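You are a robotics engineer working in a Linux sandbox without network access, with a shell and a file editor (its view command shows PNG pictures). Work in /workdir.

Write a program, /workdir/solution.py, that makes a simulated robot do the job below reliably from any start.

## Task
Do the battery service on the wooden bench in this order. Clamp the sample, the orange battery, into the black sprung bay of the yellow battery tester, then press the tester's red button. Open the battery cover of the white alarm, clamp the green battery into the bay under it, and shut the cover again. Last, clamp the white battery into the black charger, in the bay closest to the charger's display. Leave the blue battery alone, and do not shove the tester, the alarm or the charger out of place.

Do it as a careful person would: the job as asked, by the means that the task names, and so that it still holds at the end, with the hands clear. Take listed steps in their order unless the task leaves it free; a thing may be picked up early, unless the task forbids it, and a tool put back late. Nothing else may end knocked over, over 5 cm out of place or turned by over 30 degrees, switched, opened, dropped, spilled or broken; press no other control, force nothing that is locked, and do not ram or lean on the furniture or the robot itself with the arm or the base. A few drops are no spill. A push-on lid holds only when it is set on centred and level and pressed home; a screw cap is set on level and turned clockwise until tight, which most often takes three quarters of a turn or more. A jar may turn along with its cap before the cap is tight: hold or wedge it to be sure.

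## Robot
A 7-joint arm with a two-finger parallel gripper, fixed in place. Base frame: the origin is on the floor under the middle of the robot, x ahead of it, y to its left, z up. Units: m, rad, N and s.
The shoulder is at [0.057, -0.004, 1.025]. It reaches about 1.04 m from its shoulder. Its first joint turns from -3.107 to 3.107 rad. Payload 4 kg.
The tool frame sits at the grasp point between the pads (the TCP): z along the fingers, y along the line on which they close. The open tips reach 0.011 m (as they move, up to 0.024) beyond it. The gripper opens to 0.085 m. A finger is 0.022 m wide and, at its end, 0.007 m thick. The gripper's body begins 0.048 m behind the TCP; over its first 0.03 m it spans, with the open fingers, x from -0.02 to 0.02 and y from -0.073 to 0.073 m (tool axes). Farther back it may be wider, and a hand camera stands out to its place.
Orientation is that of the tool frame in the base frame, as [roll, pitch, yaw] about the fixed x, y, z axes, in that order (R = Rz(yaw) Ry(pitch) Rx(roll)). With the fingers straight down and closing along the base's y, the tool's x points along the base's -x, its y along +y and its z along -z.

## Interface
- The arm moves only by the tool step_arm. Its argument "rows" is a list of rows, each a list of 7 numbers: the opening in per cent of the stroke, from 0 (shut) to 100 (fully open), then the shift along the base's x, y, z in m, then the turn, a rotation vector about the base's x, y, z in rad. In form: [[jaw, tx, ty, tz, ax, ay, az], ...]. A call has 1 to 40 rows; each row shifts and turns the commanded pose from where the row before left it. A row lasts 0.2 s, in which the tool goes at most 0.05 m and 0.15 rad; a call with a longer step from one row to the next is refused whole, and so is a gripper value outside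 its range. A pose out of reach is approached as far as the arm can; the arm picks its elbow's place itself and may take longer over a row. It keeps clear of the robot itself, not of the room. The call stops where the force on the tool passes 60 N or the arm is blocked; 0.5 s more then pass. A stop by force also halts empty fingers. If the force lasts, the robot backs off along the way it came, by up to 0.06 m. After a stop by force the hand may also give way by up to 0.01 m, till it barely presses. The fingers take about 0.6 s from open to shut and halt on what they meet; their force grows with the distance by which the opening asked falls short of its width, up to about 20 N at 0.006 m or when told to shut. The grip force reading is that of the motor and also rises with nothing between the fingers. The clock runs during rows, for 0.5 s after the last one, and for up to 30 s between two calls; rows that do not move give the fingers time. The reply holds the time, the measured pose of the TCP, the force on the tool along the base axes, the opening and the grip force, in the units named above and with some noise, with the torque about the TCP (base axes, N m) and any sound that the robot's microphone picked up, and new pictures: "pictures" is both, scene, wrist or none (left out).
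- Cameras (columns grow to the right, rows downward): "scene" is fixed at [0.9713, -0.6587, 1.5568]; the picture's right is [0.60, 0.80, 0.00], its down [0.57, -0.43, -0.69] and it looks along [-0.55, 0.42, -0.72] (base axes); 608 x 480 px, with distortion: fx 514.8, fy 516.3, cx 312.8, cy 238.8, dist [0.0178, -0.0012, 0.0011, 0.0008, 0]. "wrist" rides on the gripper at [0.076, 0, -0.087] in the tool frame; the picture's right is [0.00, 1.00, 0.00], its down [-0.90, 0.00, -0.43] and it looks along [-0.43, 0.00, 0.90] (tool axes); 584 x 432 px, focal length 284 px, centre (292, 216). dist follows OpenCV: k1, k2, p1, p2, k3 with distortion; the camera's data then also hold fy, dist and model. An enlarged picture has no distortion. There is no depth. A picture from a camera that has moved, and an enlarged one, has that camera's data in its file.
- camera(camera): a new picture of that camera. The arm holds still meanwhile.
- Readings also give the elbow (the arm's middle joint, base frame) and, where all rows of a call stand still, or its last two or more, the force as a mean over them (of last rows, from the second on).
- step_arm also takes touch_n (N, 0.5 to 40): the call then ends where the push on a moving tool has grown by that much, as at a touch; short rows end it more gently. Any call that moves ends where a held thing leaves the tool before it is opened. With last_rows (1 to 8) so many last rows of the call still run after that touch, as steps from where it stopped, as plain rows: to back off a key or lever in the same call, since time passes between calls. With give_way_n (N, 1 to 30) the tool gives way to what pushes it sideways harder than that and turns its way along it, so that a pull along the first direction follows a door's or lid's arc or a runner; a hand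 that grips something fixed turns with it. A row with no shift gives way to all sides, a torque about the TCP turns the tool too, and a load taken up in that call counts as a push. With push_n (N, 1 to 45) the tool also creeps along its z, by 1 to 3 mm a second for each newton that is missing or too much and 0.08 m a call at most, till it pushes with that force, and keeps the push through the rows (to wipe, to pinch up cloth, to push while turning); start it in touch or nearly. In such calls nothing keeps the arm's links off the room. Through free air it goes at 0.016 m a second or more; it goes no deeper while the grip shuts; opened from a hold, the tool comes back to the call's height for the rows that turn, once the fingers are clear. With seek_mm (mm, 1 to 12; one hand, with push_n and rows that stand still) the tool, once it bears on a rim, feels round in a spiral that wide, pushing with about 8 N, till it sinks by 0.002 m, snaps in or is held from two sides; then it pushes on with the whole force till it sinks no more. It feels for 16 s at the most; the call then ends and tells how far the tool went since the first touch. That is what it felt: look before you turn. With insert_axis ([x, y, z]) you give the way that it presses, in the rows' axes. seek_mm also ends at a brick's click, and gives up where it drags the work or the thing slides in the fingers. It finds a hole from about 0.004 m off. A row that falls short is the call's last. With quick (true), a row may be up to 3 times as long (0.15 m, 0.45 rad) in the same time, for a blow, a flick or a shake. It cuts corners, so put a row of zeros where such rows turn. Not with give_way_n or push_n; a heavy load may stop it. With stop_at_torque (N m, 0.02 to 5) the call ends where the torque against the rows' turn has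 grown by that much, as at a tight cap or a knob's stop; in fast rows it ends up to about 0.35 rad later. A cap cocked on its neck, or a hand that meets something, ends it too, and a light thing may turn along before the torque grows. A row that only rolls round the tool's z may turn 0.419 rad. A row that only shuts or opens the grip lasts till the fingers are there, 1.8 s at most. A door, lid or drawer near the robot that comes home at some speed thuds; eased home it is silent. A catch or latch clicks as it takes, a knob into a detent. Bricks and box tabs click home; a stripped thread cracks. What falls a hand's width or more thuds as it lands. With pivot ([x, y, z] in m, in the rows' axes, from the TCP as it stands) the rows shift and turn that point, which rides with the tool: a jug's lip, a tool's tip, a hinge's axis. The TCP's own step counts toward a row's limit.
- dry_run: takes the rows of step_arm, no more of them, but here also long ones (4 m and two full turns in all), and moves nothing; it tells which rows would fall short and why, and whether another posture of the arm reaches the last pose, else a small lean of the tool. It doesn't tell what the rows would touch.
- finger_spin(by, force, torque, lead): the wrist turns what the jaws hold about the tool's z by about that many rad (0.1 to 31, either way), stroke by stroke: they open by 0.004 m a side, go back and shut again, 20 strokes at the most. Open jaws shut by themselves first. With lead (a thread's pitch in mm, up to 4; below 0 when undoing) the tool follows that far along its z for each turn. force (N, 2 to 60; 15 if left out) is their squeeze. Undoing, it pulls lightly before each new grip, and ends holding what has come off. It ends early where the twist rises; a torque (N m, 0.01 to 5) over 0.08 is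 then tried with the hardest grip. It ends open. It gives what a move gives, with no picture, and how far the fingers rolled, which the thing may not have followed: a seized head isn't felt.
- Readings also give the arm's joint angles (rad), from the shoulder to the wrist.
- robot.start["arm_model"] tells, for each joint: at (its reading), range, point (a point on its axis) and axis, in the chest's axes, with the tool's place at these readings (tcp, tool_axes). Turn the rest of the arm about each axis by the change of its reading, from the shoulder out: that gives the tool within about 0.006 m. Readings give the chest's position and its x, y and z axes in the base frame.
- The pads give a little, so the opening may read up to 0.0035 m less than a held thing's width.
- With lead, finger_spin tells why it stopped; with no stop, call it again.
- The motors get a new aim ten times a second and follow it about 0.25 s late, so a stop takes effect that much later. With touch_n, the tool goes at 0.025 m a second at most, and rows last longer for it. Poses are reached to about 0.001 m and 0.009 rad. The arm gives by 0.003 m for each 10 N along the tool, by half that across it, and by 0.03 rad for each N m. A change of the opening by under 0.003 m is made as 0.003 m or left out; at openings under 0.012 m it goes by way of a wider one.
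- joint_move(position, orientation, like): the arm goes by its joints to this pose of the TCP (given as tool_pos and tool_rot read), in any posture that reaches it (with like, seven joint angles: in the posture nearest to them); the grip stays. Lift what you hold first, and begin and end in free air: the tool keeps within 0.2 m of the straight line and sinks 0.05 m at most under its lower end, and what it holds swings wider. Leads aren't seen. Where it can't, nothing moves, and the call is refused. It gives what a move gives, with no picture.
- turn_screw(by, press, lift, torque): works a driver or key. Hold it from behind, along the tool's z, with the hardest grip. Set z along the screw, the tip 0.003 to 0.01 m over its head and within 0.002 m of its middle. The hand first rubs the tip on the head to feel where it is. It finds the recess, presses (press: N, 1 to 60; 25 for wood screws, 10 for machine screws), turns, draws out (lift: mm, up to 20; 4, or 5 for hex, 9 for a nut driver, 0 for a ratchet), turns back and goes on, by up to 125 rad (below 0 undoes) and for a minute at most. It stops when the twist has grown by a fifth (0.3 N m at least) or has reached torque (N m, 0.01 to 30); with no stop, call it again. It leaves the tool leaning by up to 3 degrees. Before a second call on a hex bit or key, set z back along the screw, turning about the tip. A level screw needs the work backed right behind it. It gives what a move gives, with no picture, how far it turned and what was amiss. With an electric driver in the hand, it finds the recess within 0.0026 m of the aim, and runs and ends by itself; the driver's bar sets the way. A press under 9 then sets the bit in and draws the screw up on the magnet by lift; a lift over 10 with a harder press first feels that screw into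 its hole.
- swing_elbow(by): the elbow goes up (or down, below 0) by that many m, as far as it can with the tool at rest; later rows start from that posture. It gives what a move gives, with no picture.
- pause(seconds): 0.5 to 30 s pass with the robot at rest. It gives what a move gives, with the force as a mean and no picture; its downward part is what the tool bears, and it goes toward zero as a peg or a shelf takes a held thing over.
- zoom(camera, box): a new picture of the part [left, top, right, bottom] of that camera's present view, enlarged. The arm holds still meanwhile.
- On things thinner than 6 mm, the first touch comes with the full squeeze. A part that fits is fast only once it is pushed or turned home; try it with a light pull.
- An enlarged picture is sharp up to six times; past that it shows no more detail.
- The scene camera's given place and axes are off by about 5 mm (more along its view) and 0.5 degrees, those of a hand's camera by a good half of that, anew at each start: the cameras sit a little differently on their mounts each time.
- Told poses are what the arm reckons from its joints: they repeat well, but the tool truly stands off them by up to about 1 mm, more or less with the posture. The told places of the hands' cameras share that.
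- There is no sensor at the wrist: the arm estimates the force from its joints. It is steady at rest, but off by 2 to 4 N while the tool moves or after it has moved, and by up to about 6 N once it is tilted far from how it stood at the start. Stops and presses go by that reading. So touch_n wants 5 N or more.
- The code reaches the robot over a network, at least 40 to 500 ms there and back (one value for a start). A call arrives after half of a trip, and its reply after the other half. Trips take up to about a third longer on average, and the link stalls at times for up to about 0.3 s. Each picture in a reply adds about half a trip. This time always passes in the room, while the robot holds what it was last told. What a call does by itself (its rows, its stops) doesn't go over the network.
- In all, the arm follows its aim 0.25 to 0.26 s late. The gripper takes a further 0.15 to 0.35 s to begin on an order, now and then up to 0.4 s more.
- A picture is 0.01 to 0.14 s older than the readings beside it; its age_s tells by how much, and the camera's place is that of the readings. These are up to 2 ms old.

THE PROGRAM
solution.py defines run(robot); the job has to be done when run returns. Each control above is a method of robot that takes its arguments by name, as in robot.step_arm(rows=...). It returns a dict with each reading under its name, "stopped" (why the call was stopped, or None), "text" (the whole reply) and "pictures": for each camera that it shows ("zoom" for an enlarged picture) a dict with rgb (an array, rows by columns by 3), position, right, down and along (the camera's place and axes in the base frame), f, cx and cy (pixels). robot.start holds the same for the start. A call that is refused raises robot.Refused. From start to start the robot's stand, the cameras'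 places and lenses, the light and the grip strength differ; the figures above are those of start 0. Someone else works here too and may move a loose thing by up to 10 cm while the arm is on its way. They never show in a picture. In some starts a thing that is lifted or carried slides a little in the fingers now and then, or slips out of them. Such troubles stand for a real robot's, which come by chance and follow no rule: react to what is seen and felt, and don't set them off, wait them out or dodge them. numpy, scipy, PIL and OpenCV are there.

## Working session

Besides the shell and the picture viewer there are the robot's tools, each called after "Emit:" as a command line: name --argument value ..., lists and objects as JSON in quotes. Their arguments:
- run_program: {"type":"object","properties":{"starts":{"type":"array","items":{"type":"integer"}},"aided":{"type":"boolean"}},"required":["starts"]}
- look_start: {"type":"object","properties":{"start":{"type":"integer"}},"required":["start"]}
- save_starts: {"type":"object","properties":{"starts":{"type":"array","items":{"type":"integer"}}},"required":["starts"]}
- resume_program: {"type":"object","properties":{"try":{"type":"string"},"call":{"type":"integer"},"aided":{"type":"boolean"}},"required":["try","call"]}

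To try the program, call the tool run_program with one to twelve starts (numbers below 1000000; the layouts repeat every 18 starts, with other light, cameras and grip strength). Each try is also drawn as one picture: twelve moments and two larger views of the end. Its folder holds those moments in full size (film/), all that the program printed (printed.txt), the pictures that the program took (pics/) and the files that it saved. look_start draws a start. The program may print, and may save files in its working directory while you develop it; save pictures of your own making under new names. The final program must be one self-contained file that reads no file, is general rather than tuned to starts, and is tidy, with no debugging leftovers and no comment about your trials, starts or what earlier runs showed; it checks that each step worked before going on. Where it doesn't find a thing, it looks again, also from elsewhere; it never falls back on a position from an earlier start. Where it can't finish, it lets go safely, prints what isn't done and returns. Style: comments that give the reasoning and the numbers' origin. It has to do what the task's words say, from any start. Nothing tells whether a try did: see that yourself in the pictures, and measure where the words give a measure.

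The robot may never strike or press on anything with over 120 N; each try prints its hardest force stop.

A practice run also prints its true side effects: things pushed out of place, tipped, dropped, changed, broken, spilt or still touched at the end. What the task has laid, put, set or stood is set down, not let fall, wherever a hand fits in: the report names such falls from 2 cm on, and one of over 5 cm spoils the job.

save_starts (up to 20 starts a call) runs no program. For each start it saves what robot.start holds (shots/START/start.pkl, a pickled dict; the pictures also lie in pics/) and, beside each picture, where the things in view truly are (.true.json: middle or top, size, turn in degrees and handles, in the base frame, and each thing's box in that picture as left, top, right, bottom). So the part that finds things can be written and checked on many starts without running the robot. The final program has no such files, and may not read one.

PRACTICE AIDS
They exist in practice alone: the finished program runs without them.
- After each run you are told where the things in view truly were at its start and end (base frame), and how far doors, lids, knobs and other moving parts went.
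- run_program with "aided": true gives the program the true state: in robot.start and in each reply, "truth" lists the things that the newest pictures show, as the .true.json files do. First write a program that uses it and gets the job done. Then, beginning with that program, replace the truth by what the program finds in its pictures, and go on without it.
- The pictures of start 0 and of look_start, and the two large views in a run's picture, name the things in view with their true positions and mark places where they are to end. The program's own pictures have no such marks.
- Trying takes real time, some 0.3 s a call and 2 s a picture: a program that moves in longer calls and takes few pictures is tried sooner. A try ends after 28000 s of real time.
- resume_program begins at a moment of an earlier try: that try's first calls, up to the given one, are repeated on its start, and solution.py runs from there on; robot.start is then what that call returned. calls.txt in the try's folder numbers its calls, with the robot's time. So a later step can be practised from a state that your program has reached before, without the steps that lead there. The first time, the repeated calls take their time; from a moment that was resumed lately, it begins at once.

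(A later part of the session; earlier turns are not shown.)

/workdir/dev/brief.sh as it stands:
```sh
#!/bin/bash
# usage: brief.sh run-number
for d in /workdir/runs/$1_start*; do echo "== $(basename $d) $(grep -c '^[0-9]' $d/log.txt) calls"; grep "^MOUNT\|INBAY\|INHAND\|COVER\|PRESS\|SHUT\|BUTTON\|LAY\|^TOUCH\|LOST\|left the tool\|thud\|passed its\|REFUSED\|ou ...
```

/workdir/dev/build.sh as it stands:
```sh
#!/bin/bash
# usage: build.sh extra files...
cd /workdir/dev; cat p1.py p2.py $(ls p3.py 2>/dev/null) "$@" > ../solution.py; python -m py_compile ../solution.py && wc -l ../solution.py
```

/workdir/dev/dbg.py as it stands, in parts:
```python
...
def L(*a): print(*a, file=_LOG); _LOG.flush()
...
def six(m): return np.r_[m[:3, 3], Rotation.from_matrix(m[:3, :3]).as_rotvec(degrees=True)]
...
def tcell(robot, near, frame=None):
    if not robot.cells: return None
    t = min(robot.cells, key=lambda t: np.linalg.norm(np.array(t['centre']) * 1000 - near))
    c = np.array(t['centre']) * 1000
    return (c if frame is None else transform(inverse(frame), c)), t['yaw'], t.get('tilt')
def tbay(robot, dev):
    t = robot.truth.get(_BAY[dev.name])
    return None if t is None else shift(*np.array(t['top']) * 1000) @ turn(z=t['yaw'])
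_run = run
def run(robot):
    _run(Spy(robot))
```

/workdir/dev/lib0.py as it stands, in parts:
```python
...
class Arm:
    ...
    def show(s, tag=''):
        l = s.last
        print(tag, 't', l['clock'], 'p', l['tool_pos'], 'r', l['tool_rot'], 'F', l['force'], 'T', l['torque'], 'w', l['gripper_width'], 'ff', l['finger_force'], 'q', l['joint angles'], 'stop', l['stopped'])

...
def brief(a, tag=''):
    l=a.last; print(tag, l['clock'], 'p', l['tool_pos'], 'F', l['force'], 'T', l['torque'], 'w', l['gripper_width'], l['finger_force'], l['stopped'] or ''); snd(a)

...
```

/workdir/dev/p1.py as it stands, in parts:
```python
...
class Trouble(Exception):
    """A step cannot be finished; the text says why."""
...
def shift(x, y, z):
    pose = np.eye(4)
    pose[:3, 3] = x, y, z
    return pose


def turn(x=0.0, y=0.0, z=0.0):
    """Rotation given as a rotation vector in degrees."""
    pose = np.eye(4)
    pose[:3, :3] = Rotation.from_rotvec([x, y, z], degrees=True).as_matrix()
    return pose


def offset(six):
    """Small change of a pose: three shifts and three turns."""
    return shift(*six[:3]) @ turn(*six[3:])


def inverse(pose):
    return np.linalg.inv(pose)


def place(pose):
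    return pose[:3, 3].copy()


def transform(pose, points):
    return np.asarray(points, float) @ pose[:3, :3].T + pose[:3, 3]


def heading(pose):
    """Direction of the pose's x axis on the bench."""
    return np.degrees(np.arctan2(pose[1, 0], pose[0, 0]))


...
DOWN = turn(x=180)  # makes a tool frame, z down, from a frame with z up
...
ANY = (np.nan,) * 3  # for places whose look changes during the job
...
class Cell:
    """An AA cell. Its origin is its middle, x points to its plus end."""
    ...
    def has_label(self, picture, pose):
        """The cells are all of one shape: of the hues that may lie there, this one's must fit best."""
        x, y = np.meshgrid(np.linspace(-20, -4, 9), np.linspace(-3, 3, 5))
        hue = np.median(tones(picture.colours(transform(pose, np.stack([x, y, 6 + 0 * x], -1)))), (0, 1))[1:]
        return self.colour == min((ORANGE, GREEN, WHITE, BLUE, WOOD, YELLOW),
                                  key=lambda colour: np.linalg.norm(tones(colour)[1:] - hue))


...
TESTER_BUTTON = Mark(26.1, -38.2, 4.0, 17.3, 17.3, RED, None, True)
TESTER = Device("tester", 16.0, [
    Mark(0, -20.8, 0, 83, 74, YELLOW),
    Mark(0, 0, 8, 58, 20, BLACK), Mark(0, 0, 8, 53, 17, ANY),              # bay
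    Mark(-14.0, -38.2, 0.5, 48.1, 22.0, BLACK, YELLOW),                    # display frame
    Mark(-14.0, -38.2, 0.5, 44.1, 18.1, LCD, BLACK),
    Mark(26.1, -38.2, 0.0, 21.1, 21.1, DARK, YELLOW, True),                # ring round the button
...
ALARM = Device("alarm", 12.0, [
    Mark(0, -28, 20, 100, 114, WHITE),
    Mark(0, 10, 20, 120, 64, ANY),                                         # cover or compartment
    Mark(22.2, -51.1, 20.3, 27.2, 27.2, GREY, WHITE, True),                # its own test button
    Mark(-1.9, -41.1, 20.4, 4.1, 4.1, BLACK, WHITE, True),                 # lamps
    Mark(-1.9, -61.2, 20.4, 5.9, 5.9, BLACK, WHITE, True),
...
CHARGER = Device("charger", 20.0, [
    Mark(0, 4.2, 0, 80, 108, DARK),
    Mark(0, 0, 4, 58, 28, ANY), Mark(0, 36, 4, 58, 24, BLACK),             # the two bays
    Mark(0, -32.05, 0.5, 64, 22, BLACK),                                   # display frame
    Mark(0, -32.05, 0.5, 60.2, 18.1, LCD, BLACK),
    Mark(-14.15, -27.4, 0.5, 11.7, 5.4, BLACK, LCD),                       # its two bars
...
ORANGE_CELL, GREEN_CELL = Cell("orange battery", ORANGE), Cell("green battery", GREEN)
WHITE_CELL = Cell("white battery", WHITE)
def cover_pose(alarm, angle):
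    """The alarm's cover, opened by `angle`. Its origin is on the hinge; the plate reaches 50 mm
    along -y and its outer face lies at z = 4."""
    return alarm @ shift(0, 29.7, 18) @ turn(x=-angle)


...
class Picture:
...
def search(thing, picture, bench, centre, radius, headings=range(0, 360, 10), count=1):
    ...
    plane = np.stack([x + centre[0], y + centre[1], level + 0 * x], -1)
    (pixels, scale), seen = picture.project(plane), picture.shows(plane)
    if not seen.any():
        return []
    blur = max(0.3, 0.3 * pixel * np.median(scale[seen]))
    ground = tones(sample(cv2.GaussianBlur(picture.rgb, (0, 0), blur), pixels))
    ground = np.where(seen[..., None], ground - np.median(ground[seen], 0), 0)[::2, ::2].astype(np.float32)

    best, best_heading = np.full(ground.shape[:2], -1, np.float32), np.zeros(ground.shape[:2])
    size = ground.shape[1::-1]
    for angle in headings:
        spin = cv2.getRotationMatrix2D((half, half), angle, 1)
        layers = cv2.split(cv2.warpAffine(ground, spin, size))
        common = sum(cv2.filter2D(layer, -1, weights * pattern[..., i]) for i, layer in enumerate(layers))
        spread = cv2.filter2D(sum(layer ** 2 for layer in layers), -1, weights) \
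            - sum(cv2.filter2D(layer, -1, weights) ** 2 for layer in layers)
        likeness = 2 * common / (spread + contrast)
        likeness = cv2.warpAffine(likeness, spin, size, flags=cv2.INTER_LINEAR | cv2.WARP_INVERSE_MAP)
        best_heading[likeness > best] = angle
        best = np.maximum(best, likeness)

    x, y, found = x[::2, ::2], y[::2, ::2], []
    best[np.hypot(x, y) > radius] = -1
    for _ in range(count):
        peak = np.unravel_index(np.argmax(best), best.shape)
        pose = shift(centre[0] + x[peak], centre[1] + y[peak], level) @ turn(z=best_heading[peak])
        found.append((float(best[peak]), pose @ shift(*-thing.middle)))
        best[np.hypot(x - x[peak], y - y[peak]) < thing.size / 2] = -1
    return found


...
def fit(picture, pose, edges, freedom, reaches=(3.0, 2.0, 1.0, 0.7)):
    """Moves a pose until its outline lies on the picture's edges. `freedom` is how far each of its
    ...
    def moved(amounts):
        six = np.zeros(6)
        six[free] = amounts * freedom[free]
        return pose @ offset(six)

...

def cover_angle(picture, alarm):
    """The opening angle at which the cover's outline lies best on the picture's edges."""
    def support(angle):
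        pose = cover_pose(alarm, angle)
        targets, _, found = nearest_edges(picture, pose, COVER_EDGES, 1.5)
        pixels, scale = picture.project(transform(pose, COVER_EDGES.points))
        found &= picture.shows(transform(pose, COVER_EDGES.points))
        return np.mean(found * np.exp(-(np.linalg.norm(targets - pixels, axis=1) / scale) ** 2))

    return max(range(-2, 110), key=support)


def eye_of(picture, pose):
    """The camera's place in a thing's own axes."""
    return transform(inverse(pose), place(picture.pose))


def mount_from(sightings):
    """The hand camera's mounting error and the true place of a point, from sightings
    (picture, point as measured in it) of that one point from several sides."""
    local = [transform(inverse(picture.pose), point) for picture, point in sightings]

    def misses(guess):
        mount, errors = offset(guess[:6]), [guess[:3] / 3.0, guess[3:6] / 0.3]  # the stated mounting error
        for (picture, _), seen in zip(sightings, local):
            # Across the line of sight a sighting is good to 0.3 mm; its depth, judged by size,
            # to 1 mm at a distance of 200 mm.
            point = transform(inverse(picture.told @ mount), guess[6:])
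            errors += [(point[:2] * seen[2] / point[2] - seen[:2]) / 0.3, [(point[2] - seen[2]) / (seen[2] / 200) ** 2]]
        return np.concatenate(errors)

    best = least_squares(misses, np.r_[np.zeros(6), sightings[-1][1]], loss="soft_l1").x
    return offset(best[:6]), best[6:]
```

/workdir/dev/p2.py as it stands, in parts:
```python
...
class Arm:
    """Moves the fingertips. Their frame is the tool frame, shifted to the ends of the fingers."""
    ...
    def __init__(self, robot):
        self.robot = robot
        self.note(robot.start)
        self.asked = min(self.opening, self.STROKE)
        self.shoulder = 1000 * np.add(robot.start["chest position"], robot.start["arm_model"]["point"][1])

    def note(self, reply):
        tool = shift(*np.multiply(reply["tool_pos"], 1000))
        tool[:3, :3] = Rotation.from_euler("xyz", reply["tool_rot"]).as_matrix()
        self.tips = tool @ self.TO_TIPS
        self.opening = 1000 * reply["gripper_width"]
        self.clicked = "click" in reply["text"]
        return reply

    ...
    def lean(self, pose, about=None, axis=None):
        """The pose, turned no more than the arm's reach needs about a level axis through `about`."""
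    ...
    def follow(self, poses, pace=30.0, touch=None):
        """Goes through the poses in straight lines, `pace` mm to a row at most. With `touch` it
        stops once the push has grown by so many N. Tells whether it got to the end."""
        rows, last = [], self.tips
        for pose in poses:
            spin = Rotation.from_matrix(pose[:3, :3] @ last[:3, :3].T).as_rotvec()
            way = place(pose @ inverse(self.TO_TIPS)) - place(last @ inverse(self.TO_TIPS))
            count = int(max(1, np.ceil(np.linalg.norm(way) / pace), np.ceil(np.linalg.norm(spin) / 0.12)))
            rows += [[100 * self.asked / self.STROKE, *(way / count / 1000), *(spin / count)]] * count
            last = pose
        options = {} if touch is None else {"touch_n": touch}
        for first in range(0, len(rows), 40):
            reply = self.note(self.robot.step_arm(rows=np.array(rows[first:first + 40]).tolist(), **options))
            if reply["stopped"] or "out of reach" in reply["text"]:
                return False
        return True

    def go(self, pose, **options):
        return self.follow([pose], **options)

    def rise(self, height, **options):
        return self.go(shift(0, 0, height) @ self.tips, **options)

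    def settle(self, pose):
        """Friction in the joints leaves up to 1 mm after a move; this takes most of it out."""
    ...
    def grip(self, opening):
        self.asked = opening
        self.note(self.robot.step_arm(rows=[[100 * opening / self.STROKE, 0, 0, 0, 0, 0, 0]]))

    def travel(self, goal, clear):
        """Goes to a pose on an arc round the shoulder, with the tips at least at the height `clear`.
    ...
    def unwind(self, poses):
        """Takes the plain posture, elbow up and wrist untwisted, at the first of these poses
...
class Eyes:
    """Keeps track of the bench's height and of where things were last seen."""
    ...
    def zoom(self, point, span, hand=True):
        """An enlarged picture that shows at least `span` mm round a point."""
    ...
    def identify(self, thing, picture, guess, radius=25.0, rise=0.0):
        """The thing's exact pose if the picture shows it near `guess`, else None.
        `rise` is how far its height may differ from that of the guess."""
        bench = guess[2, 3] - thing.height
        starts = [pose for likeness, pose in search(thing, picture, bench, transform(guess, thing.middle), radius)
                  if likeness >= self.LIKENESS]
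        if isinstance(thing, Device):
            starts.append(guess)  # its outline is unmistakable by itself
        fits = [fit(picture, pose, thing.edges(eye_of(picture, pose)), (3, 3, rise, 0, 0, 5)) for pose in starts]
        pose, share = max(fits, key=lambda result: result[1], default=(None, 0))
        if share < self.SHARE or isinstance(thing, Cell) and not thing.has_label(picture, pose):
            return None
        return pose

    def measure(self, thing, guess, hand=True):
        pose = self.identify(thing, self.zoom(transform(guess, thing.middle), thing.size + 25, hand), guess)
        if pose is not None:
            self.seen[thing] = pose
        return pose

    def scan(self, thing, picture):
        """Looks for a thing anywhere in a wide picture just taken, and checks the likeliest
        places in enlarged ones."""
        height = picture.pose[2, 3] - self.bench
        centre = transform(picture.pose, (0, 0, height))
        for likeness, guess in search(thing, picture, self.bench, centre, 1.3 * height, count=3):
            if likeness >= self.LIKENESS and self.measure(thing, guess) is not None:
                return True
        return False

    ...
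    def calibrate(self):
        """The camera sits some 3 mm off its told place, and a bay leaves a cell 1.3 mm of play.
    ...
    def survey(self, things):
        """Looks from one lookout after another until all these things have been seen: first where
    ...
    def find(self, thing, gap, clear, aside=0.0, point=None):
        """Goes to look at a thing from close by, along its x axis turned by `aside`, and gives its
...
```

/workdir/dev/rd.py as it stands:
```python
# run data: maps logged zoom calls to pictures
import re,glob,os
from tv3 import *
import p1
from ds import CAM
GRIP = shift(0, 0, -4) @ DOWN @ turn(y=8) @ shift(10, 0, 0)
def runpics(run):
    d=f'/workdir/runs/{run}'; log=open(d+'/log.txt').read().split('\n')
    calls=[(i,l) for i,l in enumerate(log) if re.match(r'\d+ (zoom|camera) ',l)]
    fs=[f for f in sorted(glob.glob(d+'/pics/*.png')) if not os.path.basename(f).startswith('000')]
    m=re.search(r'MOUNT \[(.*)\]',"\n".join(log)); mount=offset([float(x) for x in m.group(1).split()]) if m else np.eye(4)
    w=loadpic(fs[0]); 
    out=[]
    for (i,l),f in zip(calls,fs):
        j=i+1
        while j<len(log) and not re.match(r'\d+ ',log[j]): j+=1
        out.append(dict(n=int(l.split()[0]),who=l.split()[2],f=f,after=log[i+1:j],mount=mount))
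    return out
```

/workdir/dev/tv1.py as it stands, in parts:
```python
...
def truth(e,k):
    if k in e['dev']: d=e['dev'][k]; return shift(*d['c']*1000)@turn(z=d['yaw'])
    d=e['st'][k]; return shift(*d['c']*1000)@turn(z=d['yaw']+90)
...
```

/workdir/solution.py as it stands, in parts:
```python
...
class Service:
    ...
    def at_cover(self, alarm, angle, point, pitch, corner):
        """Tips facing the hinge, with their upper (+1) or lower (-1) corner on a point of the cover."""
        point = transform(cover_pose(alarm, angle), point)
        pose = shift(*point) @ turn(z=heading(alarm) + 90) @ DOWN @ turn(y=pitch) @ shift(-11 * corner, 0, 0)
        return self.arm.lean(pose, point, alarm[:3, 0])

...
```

```bash
cd /workdir/dev && cat > p3.py <<'EOF'


# ------------------------------------------------------------------------------ the job

class Service:
    """The steps of the job. Each looks at or feels its result, and starts over if that is wrong."""

    # A cell in the tips' frame. It is held 10 mm towards its minus end, slanted, and with the tips
    # only 4 mm under its axis, so that they stay over a bay's walls while the plus end goes down.
    GRIP = shift(0, 0, -4) @ DOWN @ turn(y=8) @ shift(10, 0, 0)
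    # A cell in a bay's frame: laid in with its minus end on top of the spring, and pressed home.
    LAID, SEATED = shift(0, 0, 12.8) @ turn(y=11), shift(0, 0, Cell.RADIUS)
    # Heights of travel over the bench. The devices are up to 32 mm tall, the open cover 82 mm.
    LOW, HIGH = 48.0, 95.0
    FORCES = (7, 18, 30, 42)  # N, from a mere touch up to more than the stiffest catch takes
    TRIES = 8

    def __init__(self, robot):
        self.arm = Arm(robot)
        self.eyes = Eyes(robot, self.arm)
        self.cover_open = False
        self.taken_from = None  # the tips' pose at which the last cell was lifted off the bench

    def prepare(self):
        arm = self.arm
        height = max(arm.tips[2, 3] - arm.shoulder[2], 100)
        arm.unwind([shift(*arm.shoulder) @ turn(z=bearing) @ shift(radius, 0, height) @ DOWN
                    for bearing in (0, -25, 25, -50) for radius in (380, 450)])
        self.eyes.calibrate()
        self.eyes.survey([ALARM, CHARGER, ORANGE_CELL, GREEN_CELL, WHITE_CELL])

    def clearance(self, goal):
        """How high to travel to a pose: low, so that a cell that slips out does not fall far,
        unless the open cover may be in the way."""
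        if self.cover_open:
            to_alarm = inverse(self.eyes.seen[ALARM])
            way = np.linspace(place(to_alarm @ self.arm.tips), place(to_alarm @ goal), 30)
            if np.any((abs(way[:, 0]) < 130) & (way[:, 1] > 12) & (way[:, 1] < 120)):
                return self.eyes.bench + self.HIGH
        return self.eyes.bench + self.LOW

    # -------------------------------------------------------------------------- cells

    def holding(self):
        return self.arm.asked == 0 and 11 < self.arm.opening < 17

    def grasp(self, tips):
        """Lowers the open fingers round a cell until they touch what it lies on, and takes it.
        Feeling for the height makes up for what the pictures miss of it."""
        arm = self.arm
        arm.settle(shift(0, 0, 16) @ tips)
        arm.go(shift(0, 0, 2) @ tips, touch=6)
        arm.go(shift(0, 0, -14) @ tips, pace=1, touch=6)
        touched = arm.tips[2, 3] - tips[2, 3]
        if touched < 3:  # else a finger has landed on top of something
            arm.settle(shift(0, 0, touched + 1.7) @ tips)
            arm.grip(0)
        arm.rise(40)
        return self.holding()

    def pick(self, cell):
        """Takes a cell off the bench, after a last look from just above in case it was moved."""
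        arm, eyes = self.arm, self.eyes
        pose = eyes.find(cell, 45, eyes.bench + self.HIGH)
        arm.grip(22)
        arm.go(shift(0, 0, 18) @ pose @ inverse(self.GRIP), touch=8)
        found = eyes.measure(cell, pose, hand=False)
        if found is None or np.linalg.norm(place(found) - place(pose)) > 8:
            return False
        self.taken_from = found @ inverse(self.GRIP)
        return self.grasp(self.taken_from)

    def put_back(self):
        """Sets the held cell down where it was taken from."""
        arm = self.arm
        arm.travel(shift(0, 0, 30) @ self.taken_from, self.clearance(self.taken_from))
        arm.rise(-45, pace=1.5, touch=6)
        arm.grip(22)
        arm.rise(40)

    def in_hand(self, cell):
        """The held cell's pose in the tips' frame, or None if it no longer sits as it was taken.
        The pads leave it free to slide along its axis; only its plus half shows past them."""
        guess = self.arm.tips @ self.GRIP
        picture = self.eyes.zoom(place(guess), 75, hand=False)
        starts = [self.arm.tips @ self.GRIP @ shift(x, 0, 0) for x in range(-9, 10, 3)]
        pose, share = best(fit(picture, start, cell.edges(eye_of(picture, start), ANY, 6), (3, 0, 0, 0, 0, 0), (2, 1, 0.7))
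                           for start in starts)
        return inverse(self.arm.tips) @ pose if share >= 0.55 else None

    def rolled(self, tips, cell_pose, device):
        """Rolls the tips' pose about the cell's axis: away from the alarm's open cover, and as far
        as the arm's reach needs."""
        if device is ALARM:
            tips = cell_pose @ turn(x=6) @ inverse(cell_pose) @ tips
        up = shift(0, 0, 22)
        return inverse(up) @ self.arm.lean(up @ tips, place(up @ cell_pose), cell_pose[:3, 0])

    def lay(self, cell, device):
        """Lays the held cell into the bay: plus end down on the floor and forward against its
        contact, which leaves the minus end just inside the end wall, on top of the spring."""
        arm, eyes = self.arm, self.eyes
        bay = eyes.find(device, 30, self.clearance(eyes.seen[device]))
        if not self.holding():
            return False
        grip = self.in_hand(cell)
        if grip is None:
            self.put_back()
            return False

        def slanted(nub, tilt):
            """The tips' pose that holds the cell's plus end at x = `nub`, just over the floor."""
            pose = bay @ shift(nub, 0, 7.5) @ turn(y=tilt) @ shift(-Cell.LENGTH / 2, 0, 0)
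            return self.rolled(pose @ inverse(grip), pose, device)

        def over_walls(tips):
            """Whether the fingers' ends clear the side walls, 8 mm high and 10 mm off the middle."""
            x, y = np.meshgrid((-10, 10), np.r_[np.linspace(-14, -7, 15), np.linspace(7, 14, 15)])
            ends = transform(inverse(bay) @ tips, np.stack([x, y, 0 * x], -1))
            return ends[abs(ends[..., 1]) < 10.5][:, 2].min() > 8.8

        tilt = next((t for t in range(13, 22) if over_walls(slanted(26, t))), 22)
        entry = slanted(22.5, max(tilt, 16))
        arm.go(shift(0, 0, 22) @ entry)
        arm.settle(shift(0, 0, 9) @ entry)
        arm.go(entry, pace=1.5, touch=6)
        early = max(0, arm.tips[2, 3] - entry[2, 3])
        if early > 4 or not self.holding():  # it has met something other than the bay's floor
            arm.rise(35, pace=6)
            return False
        # The contact is at x = 25.3; the last millimetre makes sure that the cell gets there.
        arm.follow([shift(0, 0, early) @ pose for pose in (slanted(25.5, max(tilt, 16)), slanted(26.5, tilt))], pace=1)
        arm.grip(17.5)
        arm.go(arm.tips @ shift(0, 0, -30), pace=6)
        return True

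    def in_bay(self, cell, device, expected):
        """The bay's pose, and the cell's pose in it or None if it is not to be seen there."""
        eyes = self.eyes
        for aside in (0, 25, -25):
            bay = eyes.find(device, 45, eyes.bench + self.LOW, aside)
            picture = eyes.zoom(transform(bay, (0, 0, 10)), 70)
            edges = cell.edges(eye_of(picture, bay @ expected), ANY)
            pose, share = best(fit(picture, bay @ shift(x, 0, 0) @ expected, edges, (2, 2, 0, 0, 0, 3), (2, 1.2, 0.7))
                               for x in (0, -3, -6))
            if share >= 0.6 and cell.has_label(picture, pose):
                return bay, inverse(bay) @ pose
        return bay, None

    @staticmethod
    def lies_true(lie):
        """Between the walls of the bay. Further back the cell rests on the end wall, where no push seats it."""
        return lie is not None and lie[0, 3] > -1.0 and abs(lie[1, 3]) < 2.3 and abs(heading(lie)) < 4

    def press_in(self, bay, device):
        """Presses the minus half down past the spring, then feels at the other half, and so on by
        turns, until a mere touch finds the cell lying on the floor. Tells whether it does."""
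        arm = self.arm
        for visit, x in enumerate((-9, 9, -9, 9)):
            centre = bay @ shift(x, 0, Cell.RADIUS)
            tips = self.rolled(centre @ shift(0, 0, 6.8) @ DOWN, centre, device)
            if visit == 0:
                # A narrow gap between the fingers cradles the cell. A leaning hand needs more of it
                # to get its push over the cell's axis; an upright one would be pried open by that.
                arm.grip(3 + np.degrees(np.arccos(min(1, -tips[2, 2]))) / 6)
                arm.go(shift(0, 0, 24) @ tips)
            arm.settle(shift(0, 0, 13) @ tips)
            for force in self.FORCES:
                arm.rise(-35, pace=1, touch=force)
                down = arm.tips[2, 3] < tips[2, 3] + 1.5  # on the spring it stands 5 to 9 mm higher
                if down:
                    break
            if arm.opening > arm.asked + 4:  # the fingers have slid round the cell: do not pull it out
                arm.grip(17.5)
                down = False
            arm.rise(tips[2, 3] + 13 - arm.tips[2, 3], pace=5)
            if not down or visit > 0 and force == self.FORCES[0]:
                break
        arm.rise(20)
        return down and force == self.FORCES[0]

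    def fit_cell(self, cell, device):
        lie = None
        for _ in range(self.TRIES):
            if lie is None:
                if self.arm.slipped is not None:
                    self.eyes.expect(cell, self.arm.slipped)
                    self.arm.slipped = None
                if not ((self.holding() or self.pick(cell)) and self.lay(cell, device)):
                    continue
                bay, lie = self.in_bay(cell, device, self.LAID)
            elif not self.lies_true(lie):
                # Opened just wider than the cell, the fingers touch down on the side walls.
                self.arm.grip(18)
                self.arm.go(shift(0, 0, 30) @ self.rolled(bay @ lie @ inverse(self.GRIP), bay @ lie, device))
                self.grasp(self.rolled(bay @ lie @ inverse(self.GRIP), bay @ lie, device))
                bay, lie = (bay, None) if self.holding() else self.in_bay(cell, device, self.LAID)
            if self.lies_true(lie):
                seated = self.press_in(bay, device)
                bay, lie = self.in_bay(cell, device, self.SEATED if seated else self.LAID)
                if seated and lie is not None:
                    return
        raise Trouble(f"the {cell.name} could not be seated in the {device.name}")

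    # -------------------------------------------------------------------------- the button

    def press_button(self):
        """Presses harder and harder, without lifting in between, until the button clicks."""
        arm, eyes = self.arm, self.eyes
        for _ in range(3):
            tips = arm.lean(eyes.find(TESTER, 45, eyes.bench + self.LOW) @ shift(*TESTER_BUTTON[:3]) @ DOWN)
            arm.grip(0)
            arm.go(shift(0, 0, 25) @ tips)
            arm.settle(shift(0, 0, 4) @ tips)
            for force in (12, 24, 42):
                arm.rise(-25, pace=1, touch=force)
                clicked = arm.clicked
                if clicked:
                    break
            arm.rise(40, pace=8)
            if clicked or arm.clicked:
                return
        raise Trouble("the red button did not click")

    # -------------------------------------------------------------------------- the cover

    def look_at_cover(self):
        """The alarm's pose and the cover's angle. That reads up to 5 degrees low; wide open is 105."""
        eyes = self.eyes
        alarm = eyes.find(ALARM, 60, eyes.bench + self.HIGH, aside=90, point=(0, 5, 35))
        angle = cover_angle(eyes.zoom(transform(alarm, (0, 10, 35)), 125), alarm)
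        self.cover_open = angle > 15
        return alarm, angle

    def at_cover(self, alarm, angle, point, pitch, corner):
        """Tips facing the hinge, with their upper (+1) or lower (-1) corner on a point of the cover."""
        point = transform(cover_pose(alarm, angle), point)
        pose = shift(*point) @ turn(z=heading(alarm) + 90) @ DOWN @ turn(y=pitch) @ shift(-11 * corner, 0, 0)
        return self.arm.lean(pose, point, alarm[:3, 0])

    def lift_cover(self, alarm, angle):
        """Pinches the tab on the cover's edge and turns with it about the hinge, out of the catch.
        The hand goes from 50 degrees of pitch to upright; any further and its camera would lead."""
        arm = self.arm
        start = 0 if angle < 3 else angle + 2
        path = [self.at_cover(alarm, a, (0, -46.7, 6), 50 - a, -1) for a in np.linspace(start, 50, 21)]
        arm.grip(36)
        arm.go(shift(0, 0, 35) @ path[0])
        arm.settle(shift(0, 0, 12) @ path[0])
        if arm.go(path[0], touch=6) or np.linalg.norm(place(arm.tips) - place(path[0])) < 3:
            arm.grip(0)
            if arm.opening > 5:  # the tab is between the fingers
                arm.follow(path[1:])
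            arm.grip(36)
        arm.rise(25)

    def push_cover(self, alarm, angle):
        """Reaches under the half-open cover with shut fingers and pushes it back to its stop."""
        arm = self.arm
        path = [self.at_cover(alarm, a, (0, -43, 0), 50, 1) for a in np.linspace(max(37, angle - 9), 106, 15)]
        arm.grip(0)
        arm.follow([shift(0, 0, 35) @ path[0] @ shift(0, 0, -35), path[0] @ shift(0, 0, -35)])
        arm.follow(path, touch=8)
        arm.go(arm.tips @ shift(0, 0, -40))

    def open_cover(self):
        for _ in range(self.TRIES):
            alarm, angle = self.look_at_cover()
            if angle >= 95:
                return
            if angle < 41:  # too little room under it for the fingers
                self.lift_cover(alarm, angle)
            else:
                self.push_cover(alarm, angle)
        raise Trouble("the cover does not open")

    def swing_cover(self, alarm):
        """Draws the cover forward from behind and down, the fingers to either side of its tab."""
        arm = self.arm
        path = [self.at_cover(alarm, a, (0, -52, 4), 10, -1) @ shift(0, 0, 9) for a in range(115, 79, -5)]
        path += [self.at_cover(alarm, a, (0, -43, 4), 10, -1) for a in range(75, 9, -5)]
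        arm.grip(36)
        arm.go(shift(0, 0, 25) @ path[0])
        arm.follow(path, touch=8)
        arm.rise(30)

    def latch_cover(self, alarm):
        """Presses on the tab until the catch clicks, or until the hardest push finds it home."""
        arm = self.arm
        tips = self.at_cover(alarm, 0, (0, -46.7, 13), 0, 0)
        arm.grip(0)
        arm.go(shift(0, 0, 30) @ tips)
        for force in self.FORCES[1:]:
            arm.rise(-60, pace=1.5, touch=force)
            if arm.clicked:
                break
        latched = arm.clicked or abs(arm.tips[2, 3] - tips[2, 3]) < 1.5
        arm.rise(30, pace=8)
        return latched

    def shut_cover(self):
        latched = False
        for _ in range(self.TRIES):
            alarm, angle = self.look_at_cover()
            if latched and angle < 3:
                return
            if angle > 22:
                self.swing_cover(alarm)
            else:
                latched = self.latch_cover(alarm)
        raise Trouble("the cover does not shut")

    def withdraw(self):
        """Sets down whatever is still held and takes the hand up, clear of everything."""
        if self.holding() and self.taken_from is not None:
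            self.put_back()
        if self.eyes.bench is not None:
            self.arm.go(self.arm.lean(shift(0, 0, max(0, self.eyes.bench + 160 - self.arm.tips[2, 3])) @ self.arm.tips))
        self.arm.grip(Arm.STROKE)


def run(robot):
    service = Service(robot)
    steps = [
        ("find the things on the bench", service.prepare),
        ("clamp the orange battery into the tester", lambda: service.fit_cell(ORANGE_CELL, TESTER)),
        ("press the tester's red button", service.press_button),
        ("open the alarm's battery cover", service.open_cover),
        ("clamp the green battery into the alarm", lambda: service.fit_cell(GREEN_CELL, ALARM)),
        ("shut the alarm's battery cover", service.shut_cover),
        ("clamp the white battery into the charger", lambda: service.fit_cell(WHITE_CELL, CHARGER)),
    ]
    try:
        while steps:
            steps[0][1]()
            steps.pop(0)
        print("The battery service is done.")
    except (Trouble, robot.Refused) as trouble:
        print(f"Stopped, because {trouble}. Not done: " + "; ".join(text for text, _ in steps) + ".")
    service.withdraw()
EOF
python - <<'EOF'
s=open('/workdir/dev/p1.py').read()
s=s.replace('''def cover_angle(picture, alarm):''','''def best(fits):
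    """Of several results of `fit`, the one with the greatest share."""
    return max(fits, key=lambda result: result[1], default=(None, 0.0))


def cover_angle(picture, alarm):''')
s=s.replace('''    best, best_heading = np.full''','''    top, top_heading = np.full''').replace('''        best_heading[likeness > best] = angle
        best = np.maximum(best, likeness)''','''        top_heading[likeness > top] = angle
        top = np.maximum(top, likeness)''').replace('''    best[np.hypot(x, y) > radius] = -1''','''    top[np.hypot(x, y) > radius] = -1''').replace('''np.unravel_index(np.argmax(best), best.shape)''','''np.unravel_index(np.argmax(top), top.shape)''').replace('turn(z=best_heading[peak])','turn(z=top_heading[peak])').replace('float(best[peak])','float(top[peak])').replace('        best[np.hypot(x - x[peak]','        top[np.hypot(x - x[peak]')
s=s.replace('''    best = least_squares(misses, np.r_[np.zeros(6), sightings[-1][1]], loss="soft_l1").x
    return offset(best[:6]), best[6:]''','''    solved = least_squares(misses, np.r_[np.zeros(6), sightings[-1][1]], loss="soft_l1").x
    return offset(solved[:6]), solved[6:]''')
open('/workdir/dev/p1.py','w').write(s)
s=open('/workdir/dev/p2.py').read()
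s=s.replace('''        fits = [fit(picture, pose, thing.edges(eye_of(picture, pose)), (3, 3, rise, 0, 0, 5)) for pose in starts]
        pose, share = max(fits, key=lambda result: result[1], default=(None, 0))
''','''        pose, share = best(fit(picture, pose, thing.edges(eye_of(picture, pose)), (3, 3, rise, 0, 0, 5))
                           for pose in starts)
''')
s=s.replace('''        self.robot = robot
        self.note(robot.start)
''','''        self.robot = robot
        self.slipped = None  # the tips' pose at which a held thing last left the fingers
        self.note(robot.start)
''')
s=s.replace('''            if reply["stopped"] or "out of reach" in reply["text"]:
                return False
''','''            if "left the tool" in reply["text"]:
                self.slipped = self.tips
            if reply["stopped"] or "out of reach" in reply["text"]:
                return False
''')
s=s.replace('''    def scan(self, thing, picture):''','''    def expect(self, thing, pose):
        """Makes the next search for a thing begin on the bench under this pose."""
        self.seen[thing] = shift(*pose[:2, 3], self.bench + thing.height) @ turn(z=heading(pose))

    def scan(self, thing, picture):''')
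open('/workdir/dev/p2.py','w').write(s)
EOF
grep -n "best" p1.py p2.py
```

```text
p1.py:161:        """The cells are all of one shape: of the hues that may lie there, this one's must fit best."""
p1.py:378:def best(fits):
p1.py:384:    """The opening angle at which the cover's outline lies best on the picture's edges."""
p2.py:162:        pose, share = best(fit(picture, pose, thing.edges(eye_of(picture, pose)), (3, 3, rise, 0, 0, 5))
```

```bash
cd /workdir/dev && python - <<'EOF'
s=open('p3.py').read()
s=s.replace('''    def grasp(self, tips):
        """Lowers''','''    def kept(self, cell):
        """Whether the cell is still held. If it has slipped out, it will be looked for where it fell."""
        if not self.holding() and self.arm.slipped is not None:
            self.eyes.expect(cell, self.arm.slipped)
        return self.holding()

    def grasp(self, cell, tips):
        """Lowers''')
s=s.replace('''        arm.rise(40)
        return self.holding()
''','''        arm.rise(40)
        return self.kept(cell)
''')
s=s.replace("self.grasp(self.taken_from)","self.grasp(cell, self.taken_from)")
s=s.replace('''        if not self.holding():
            return False
        grip = self.in_hand(cell)''','''        if not self.kept(cell):
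            return False
        grip = self.in_hand(cell)''')
s=s.replace("if early > 4 or not self.holding():","if not self.kept(cell) or early > 4:")
s=s.replace('''                if self.arm.slipped is not None:
                    self.eyes.expect(cell, self.arm.slipped)
                    self.arm.slipped = None
''','')
s=s.replace('''                self.arm.grip(18)
                self.arm.go(shift(0, 0, 30) @ self.rolled(bay @ lie @ inverse(self.GRIP), bay @ lie, device))
                self.grasp(self.rolled(bay @ lie @ inverse(self.GRIP), bay @ lie, device))
                bay, lie = (bay, None) if self.holding() else self.in_bay(cell, device, self.LAID)
''','''                tips = self.rolled(bay @ lie @ inverse(self.GRIP), bay @ lie, device)
                self.arm.grip(18)
                self.arm.go(shift(0, 0, 30) @ tips)
                bay, lie = (bay, None) if self.grasp(cell, tips) else self.in_bay(cell, device, self.LAID)
''')
open('p3.py','w').write(s)
s=open('p2.py').read()
s=s.replace('''        self.asked = opening
''','''        self.asked, self.slipped = opening, None
''')
s=s.replace("# the tips' pose at which a held thing last left the fingers","# the tips' pose at which a thing left them since they last opened or shut")
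open('p2.py','w').write(s)
s=open('dbg.py').read()
s=s.replace('''_run = run
''','''def _wrap(name, show):
    f = getattr(Service, name)
    def g(self, *a, **k):
        r = f(self, *a, **k); L('@' + show(self, r, *a)); return r
    setattr(Service, name, g)
def _f(v): return ' '.join(f'{x:.1f}' for x in np.ravel(v))
def _tc(s, near, frame):
    t = tcell(s.eyes.robot, near, frame)
    return '' if t is None else f' T({_f(t[0])} t{t[2]})'
_wrap('prepare', lambda s, r: 'MOUNT [' + ' '.join(f'{x:.3f}' for x in six(s.eyes.mount)) + f'] {s.eyes.bench:.1f}')
_wrap('pick', lambda s, r, c: f'PICK {c.name[:3]} {r}')
_wrap('put_back', lambda s, r: 'PUTBACK')
_wrap('in_hand', lambda s, r, c: 'hand ' + ('NONE' if r is None else _f((inverse(s.GRIP) @ r)[0, 3])) + f' q{_last[0]:.2f}' + _tc(s, place(s.arm.tips), s.arm.tips @ s.GRIP))
_wrap('lay', lambda s, r, c, d: f'lay {r}')
_wrap('in_bay', lambda s, r, c, d, e: 'bay ' + ('NONE' if r[1] is None else _f([*r[1][:2, 3], heading(r[1])])) + f' q{_last[0]:.2f}' + _tc(s, place(r[0]), tbay(s.eyes.robot, d)))
_wrap('press_in', lambda s, r, b, d: f'seated {r}')
_wrap('press_button', lambda s, r: 'BUTTON')
_wrap('look_at_cover', lambda s, r: f"cover {r[1]}" + (f" T{s.eyes.robot.truth['alarm battery cover'].get('now')}" if 'alarm battery cover' in s.eyes.robot.truth else ''))
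_wrap('latch_cover', lambda s, r, a: f'latch {r}')
_last, _best, _rise, _grip = [0], best, Arm.rise, Arm.grip
def best(fits):
    r = _best(fits); _last[0] = r[1]; return r
def _r(self, h, **k):
    r = _rise(self, h, **k); fr = _sys._getframe(1); v = fr.f_locals
    if 'touch' in k and 'tips' in v: L(f"@{k['touch']}N {self.tips[2, 3] - v['tips'][2, 3]:.1f}" + ('c' if self.clicked else '') + (f' w{self.opening:.0f}' if self.opening > self.asked + 2 else ''))
    if fr.f_code.co_name == 'grasp': L(f"@touch {v['touched']:.1f}")
    return r
Arm.rise = _r
_run = run
''')
open('dbg.py','w').write(s)
open('brief.sh','w').write('''#!/bin/bash
# usage: brief.sh run-number [start]
for d in /workdir/runs/$1_start${2:-*}; do echo "== $(basename $d) $(grep -c '^[0-9]' $d/log.txt) calls"; grep "^@\\|left the tool\\|thud\\|passed its\\|REFUSED\\|out of reach\\|blocked" $d/log.txt | sed 's/^@//; s/MOUNT \\[.*\\]/bench/; s/ F \\[.*e1\\.[0-9]*//; s/; the command.*//; s/  */ /g' | cut -c1-130 | tr '\\n' ';' | sed 's/;touch/\\ntouch/g'; echo; tail -3 $d/printed.txt; done
''')
s=open('rd.py').read()
open('rd.py','w').write(s)
EOF
./build.sh dbg.py
```

```text
1129 ../solution.py
```

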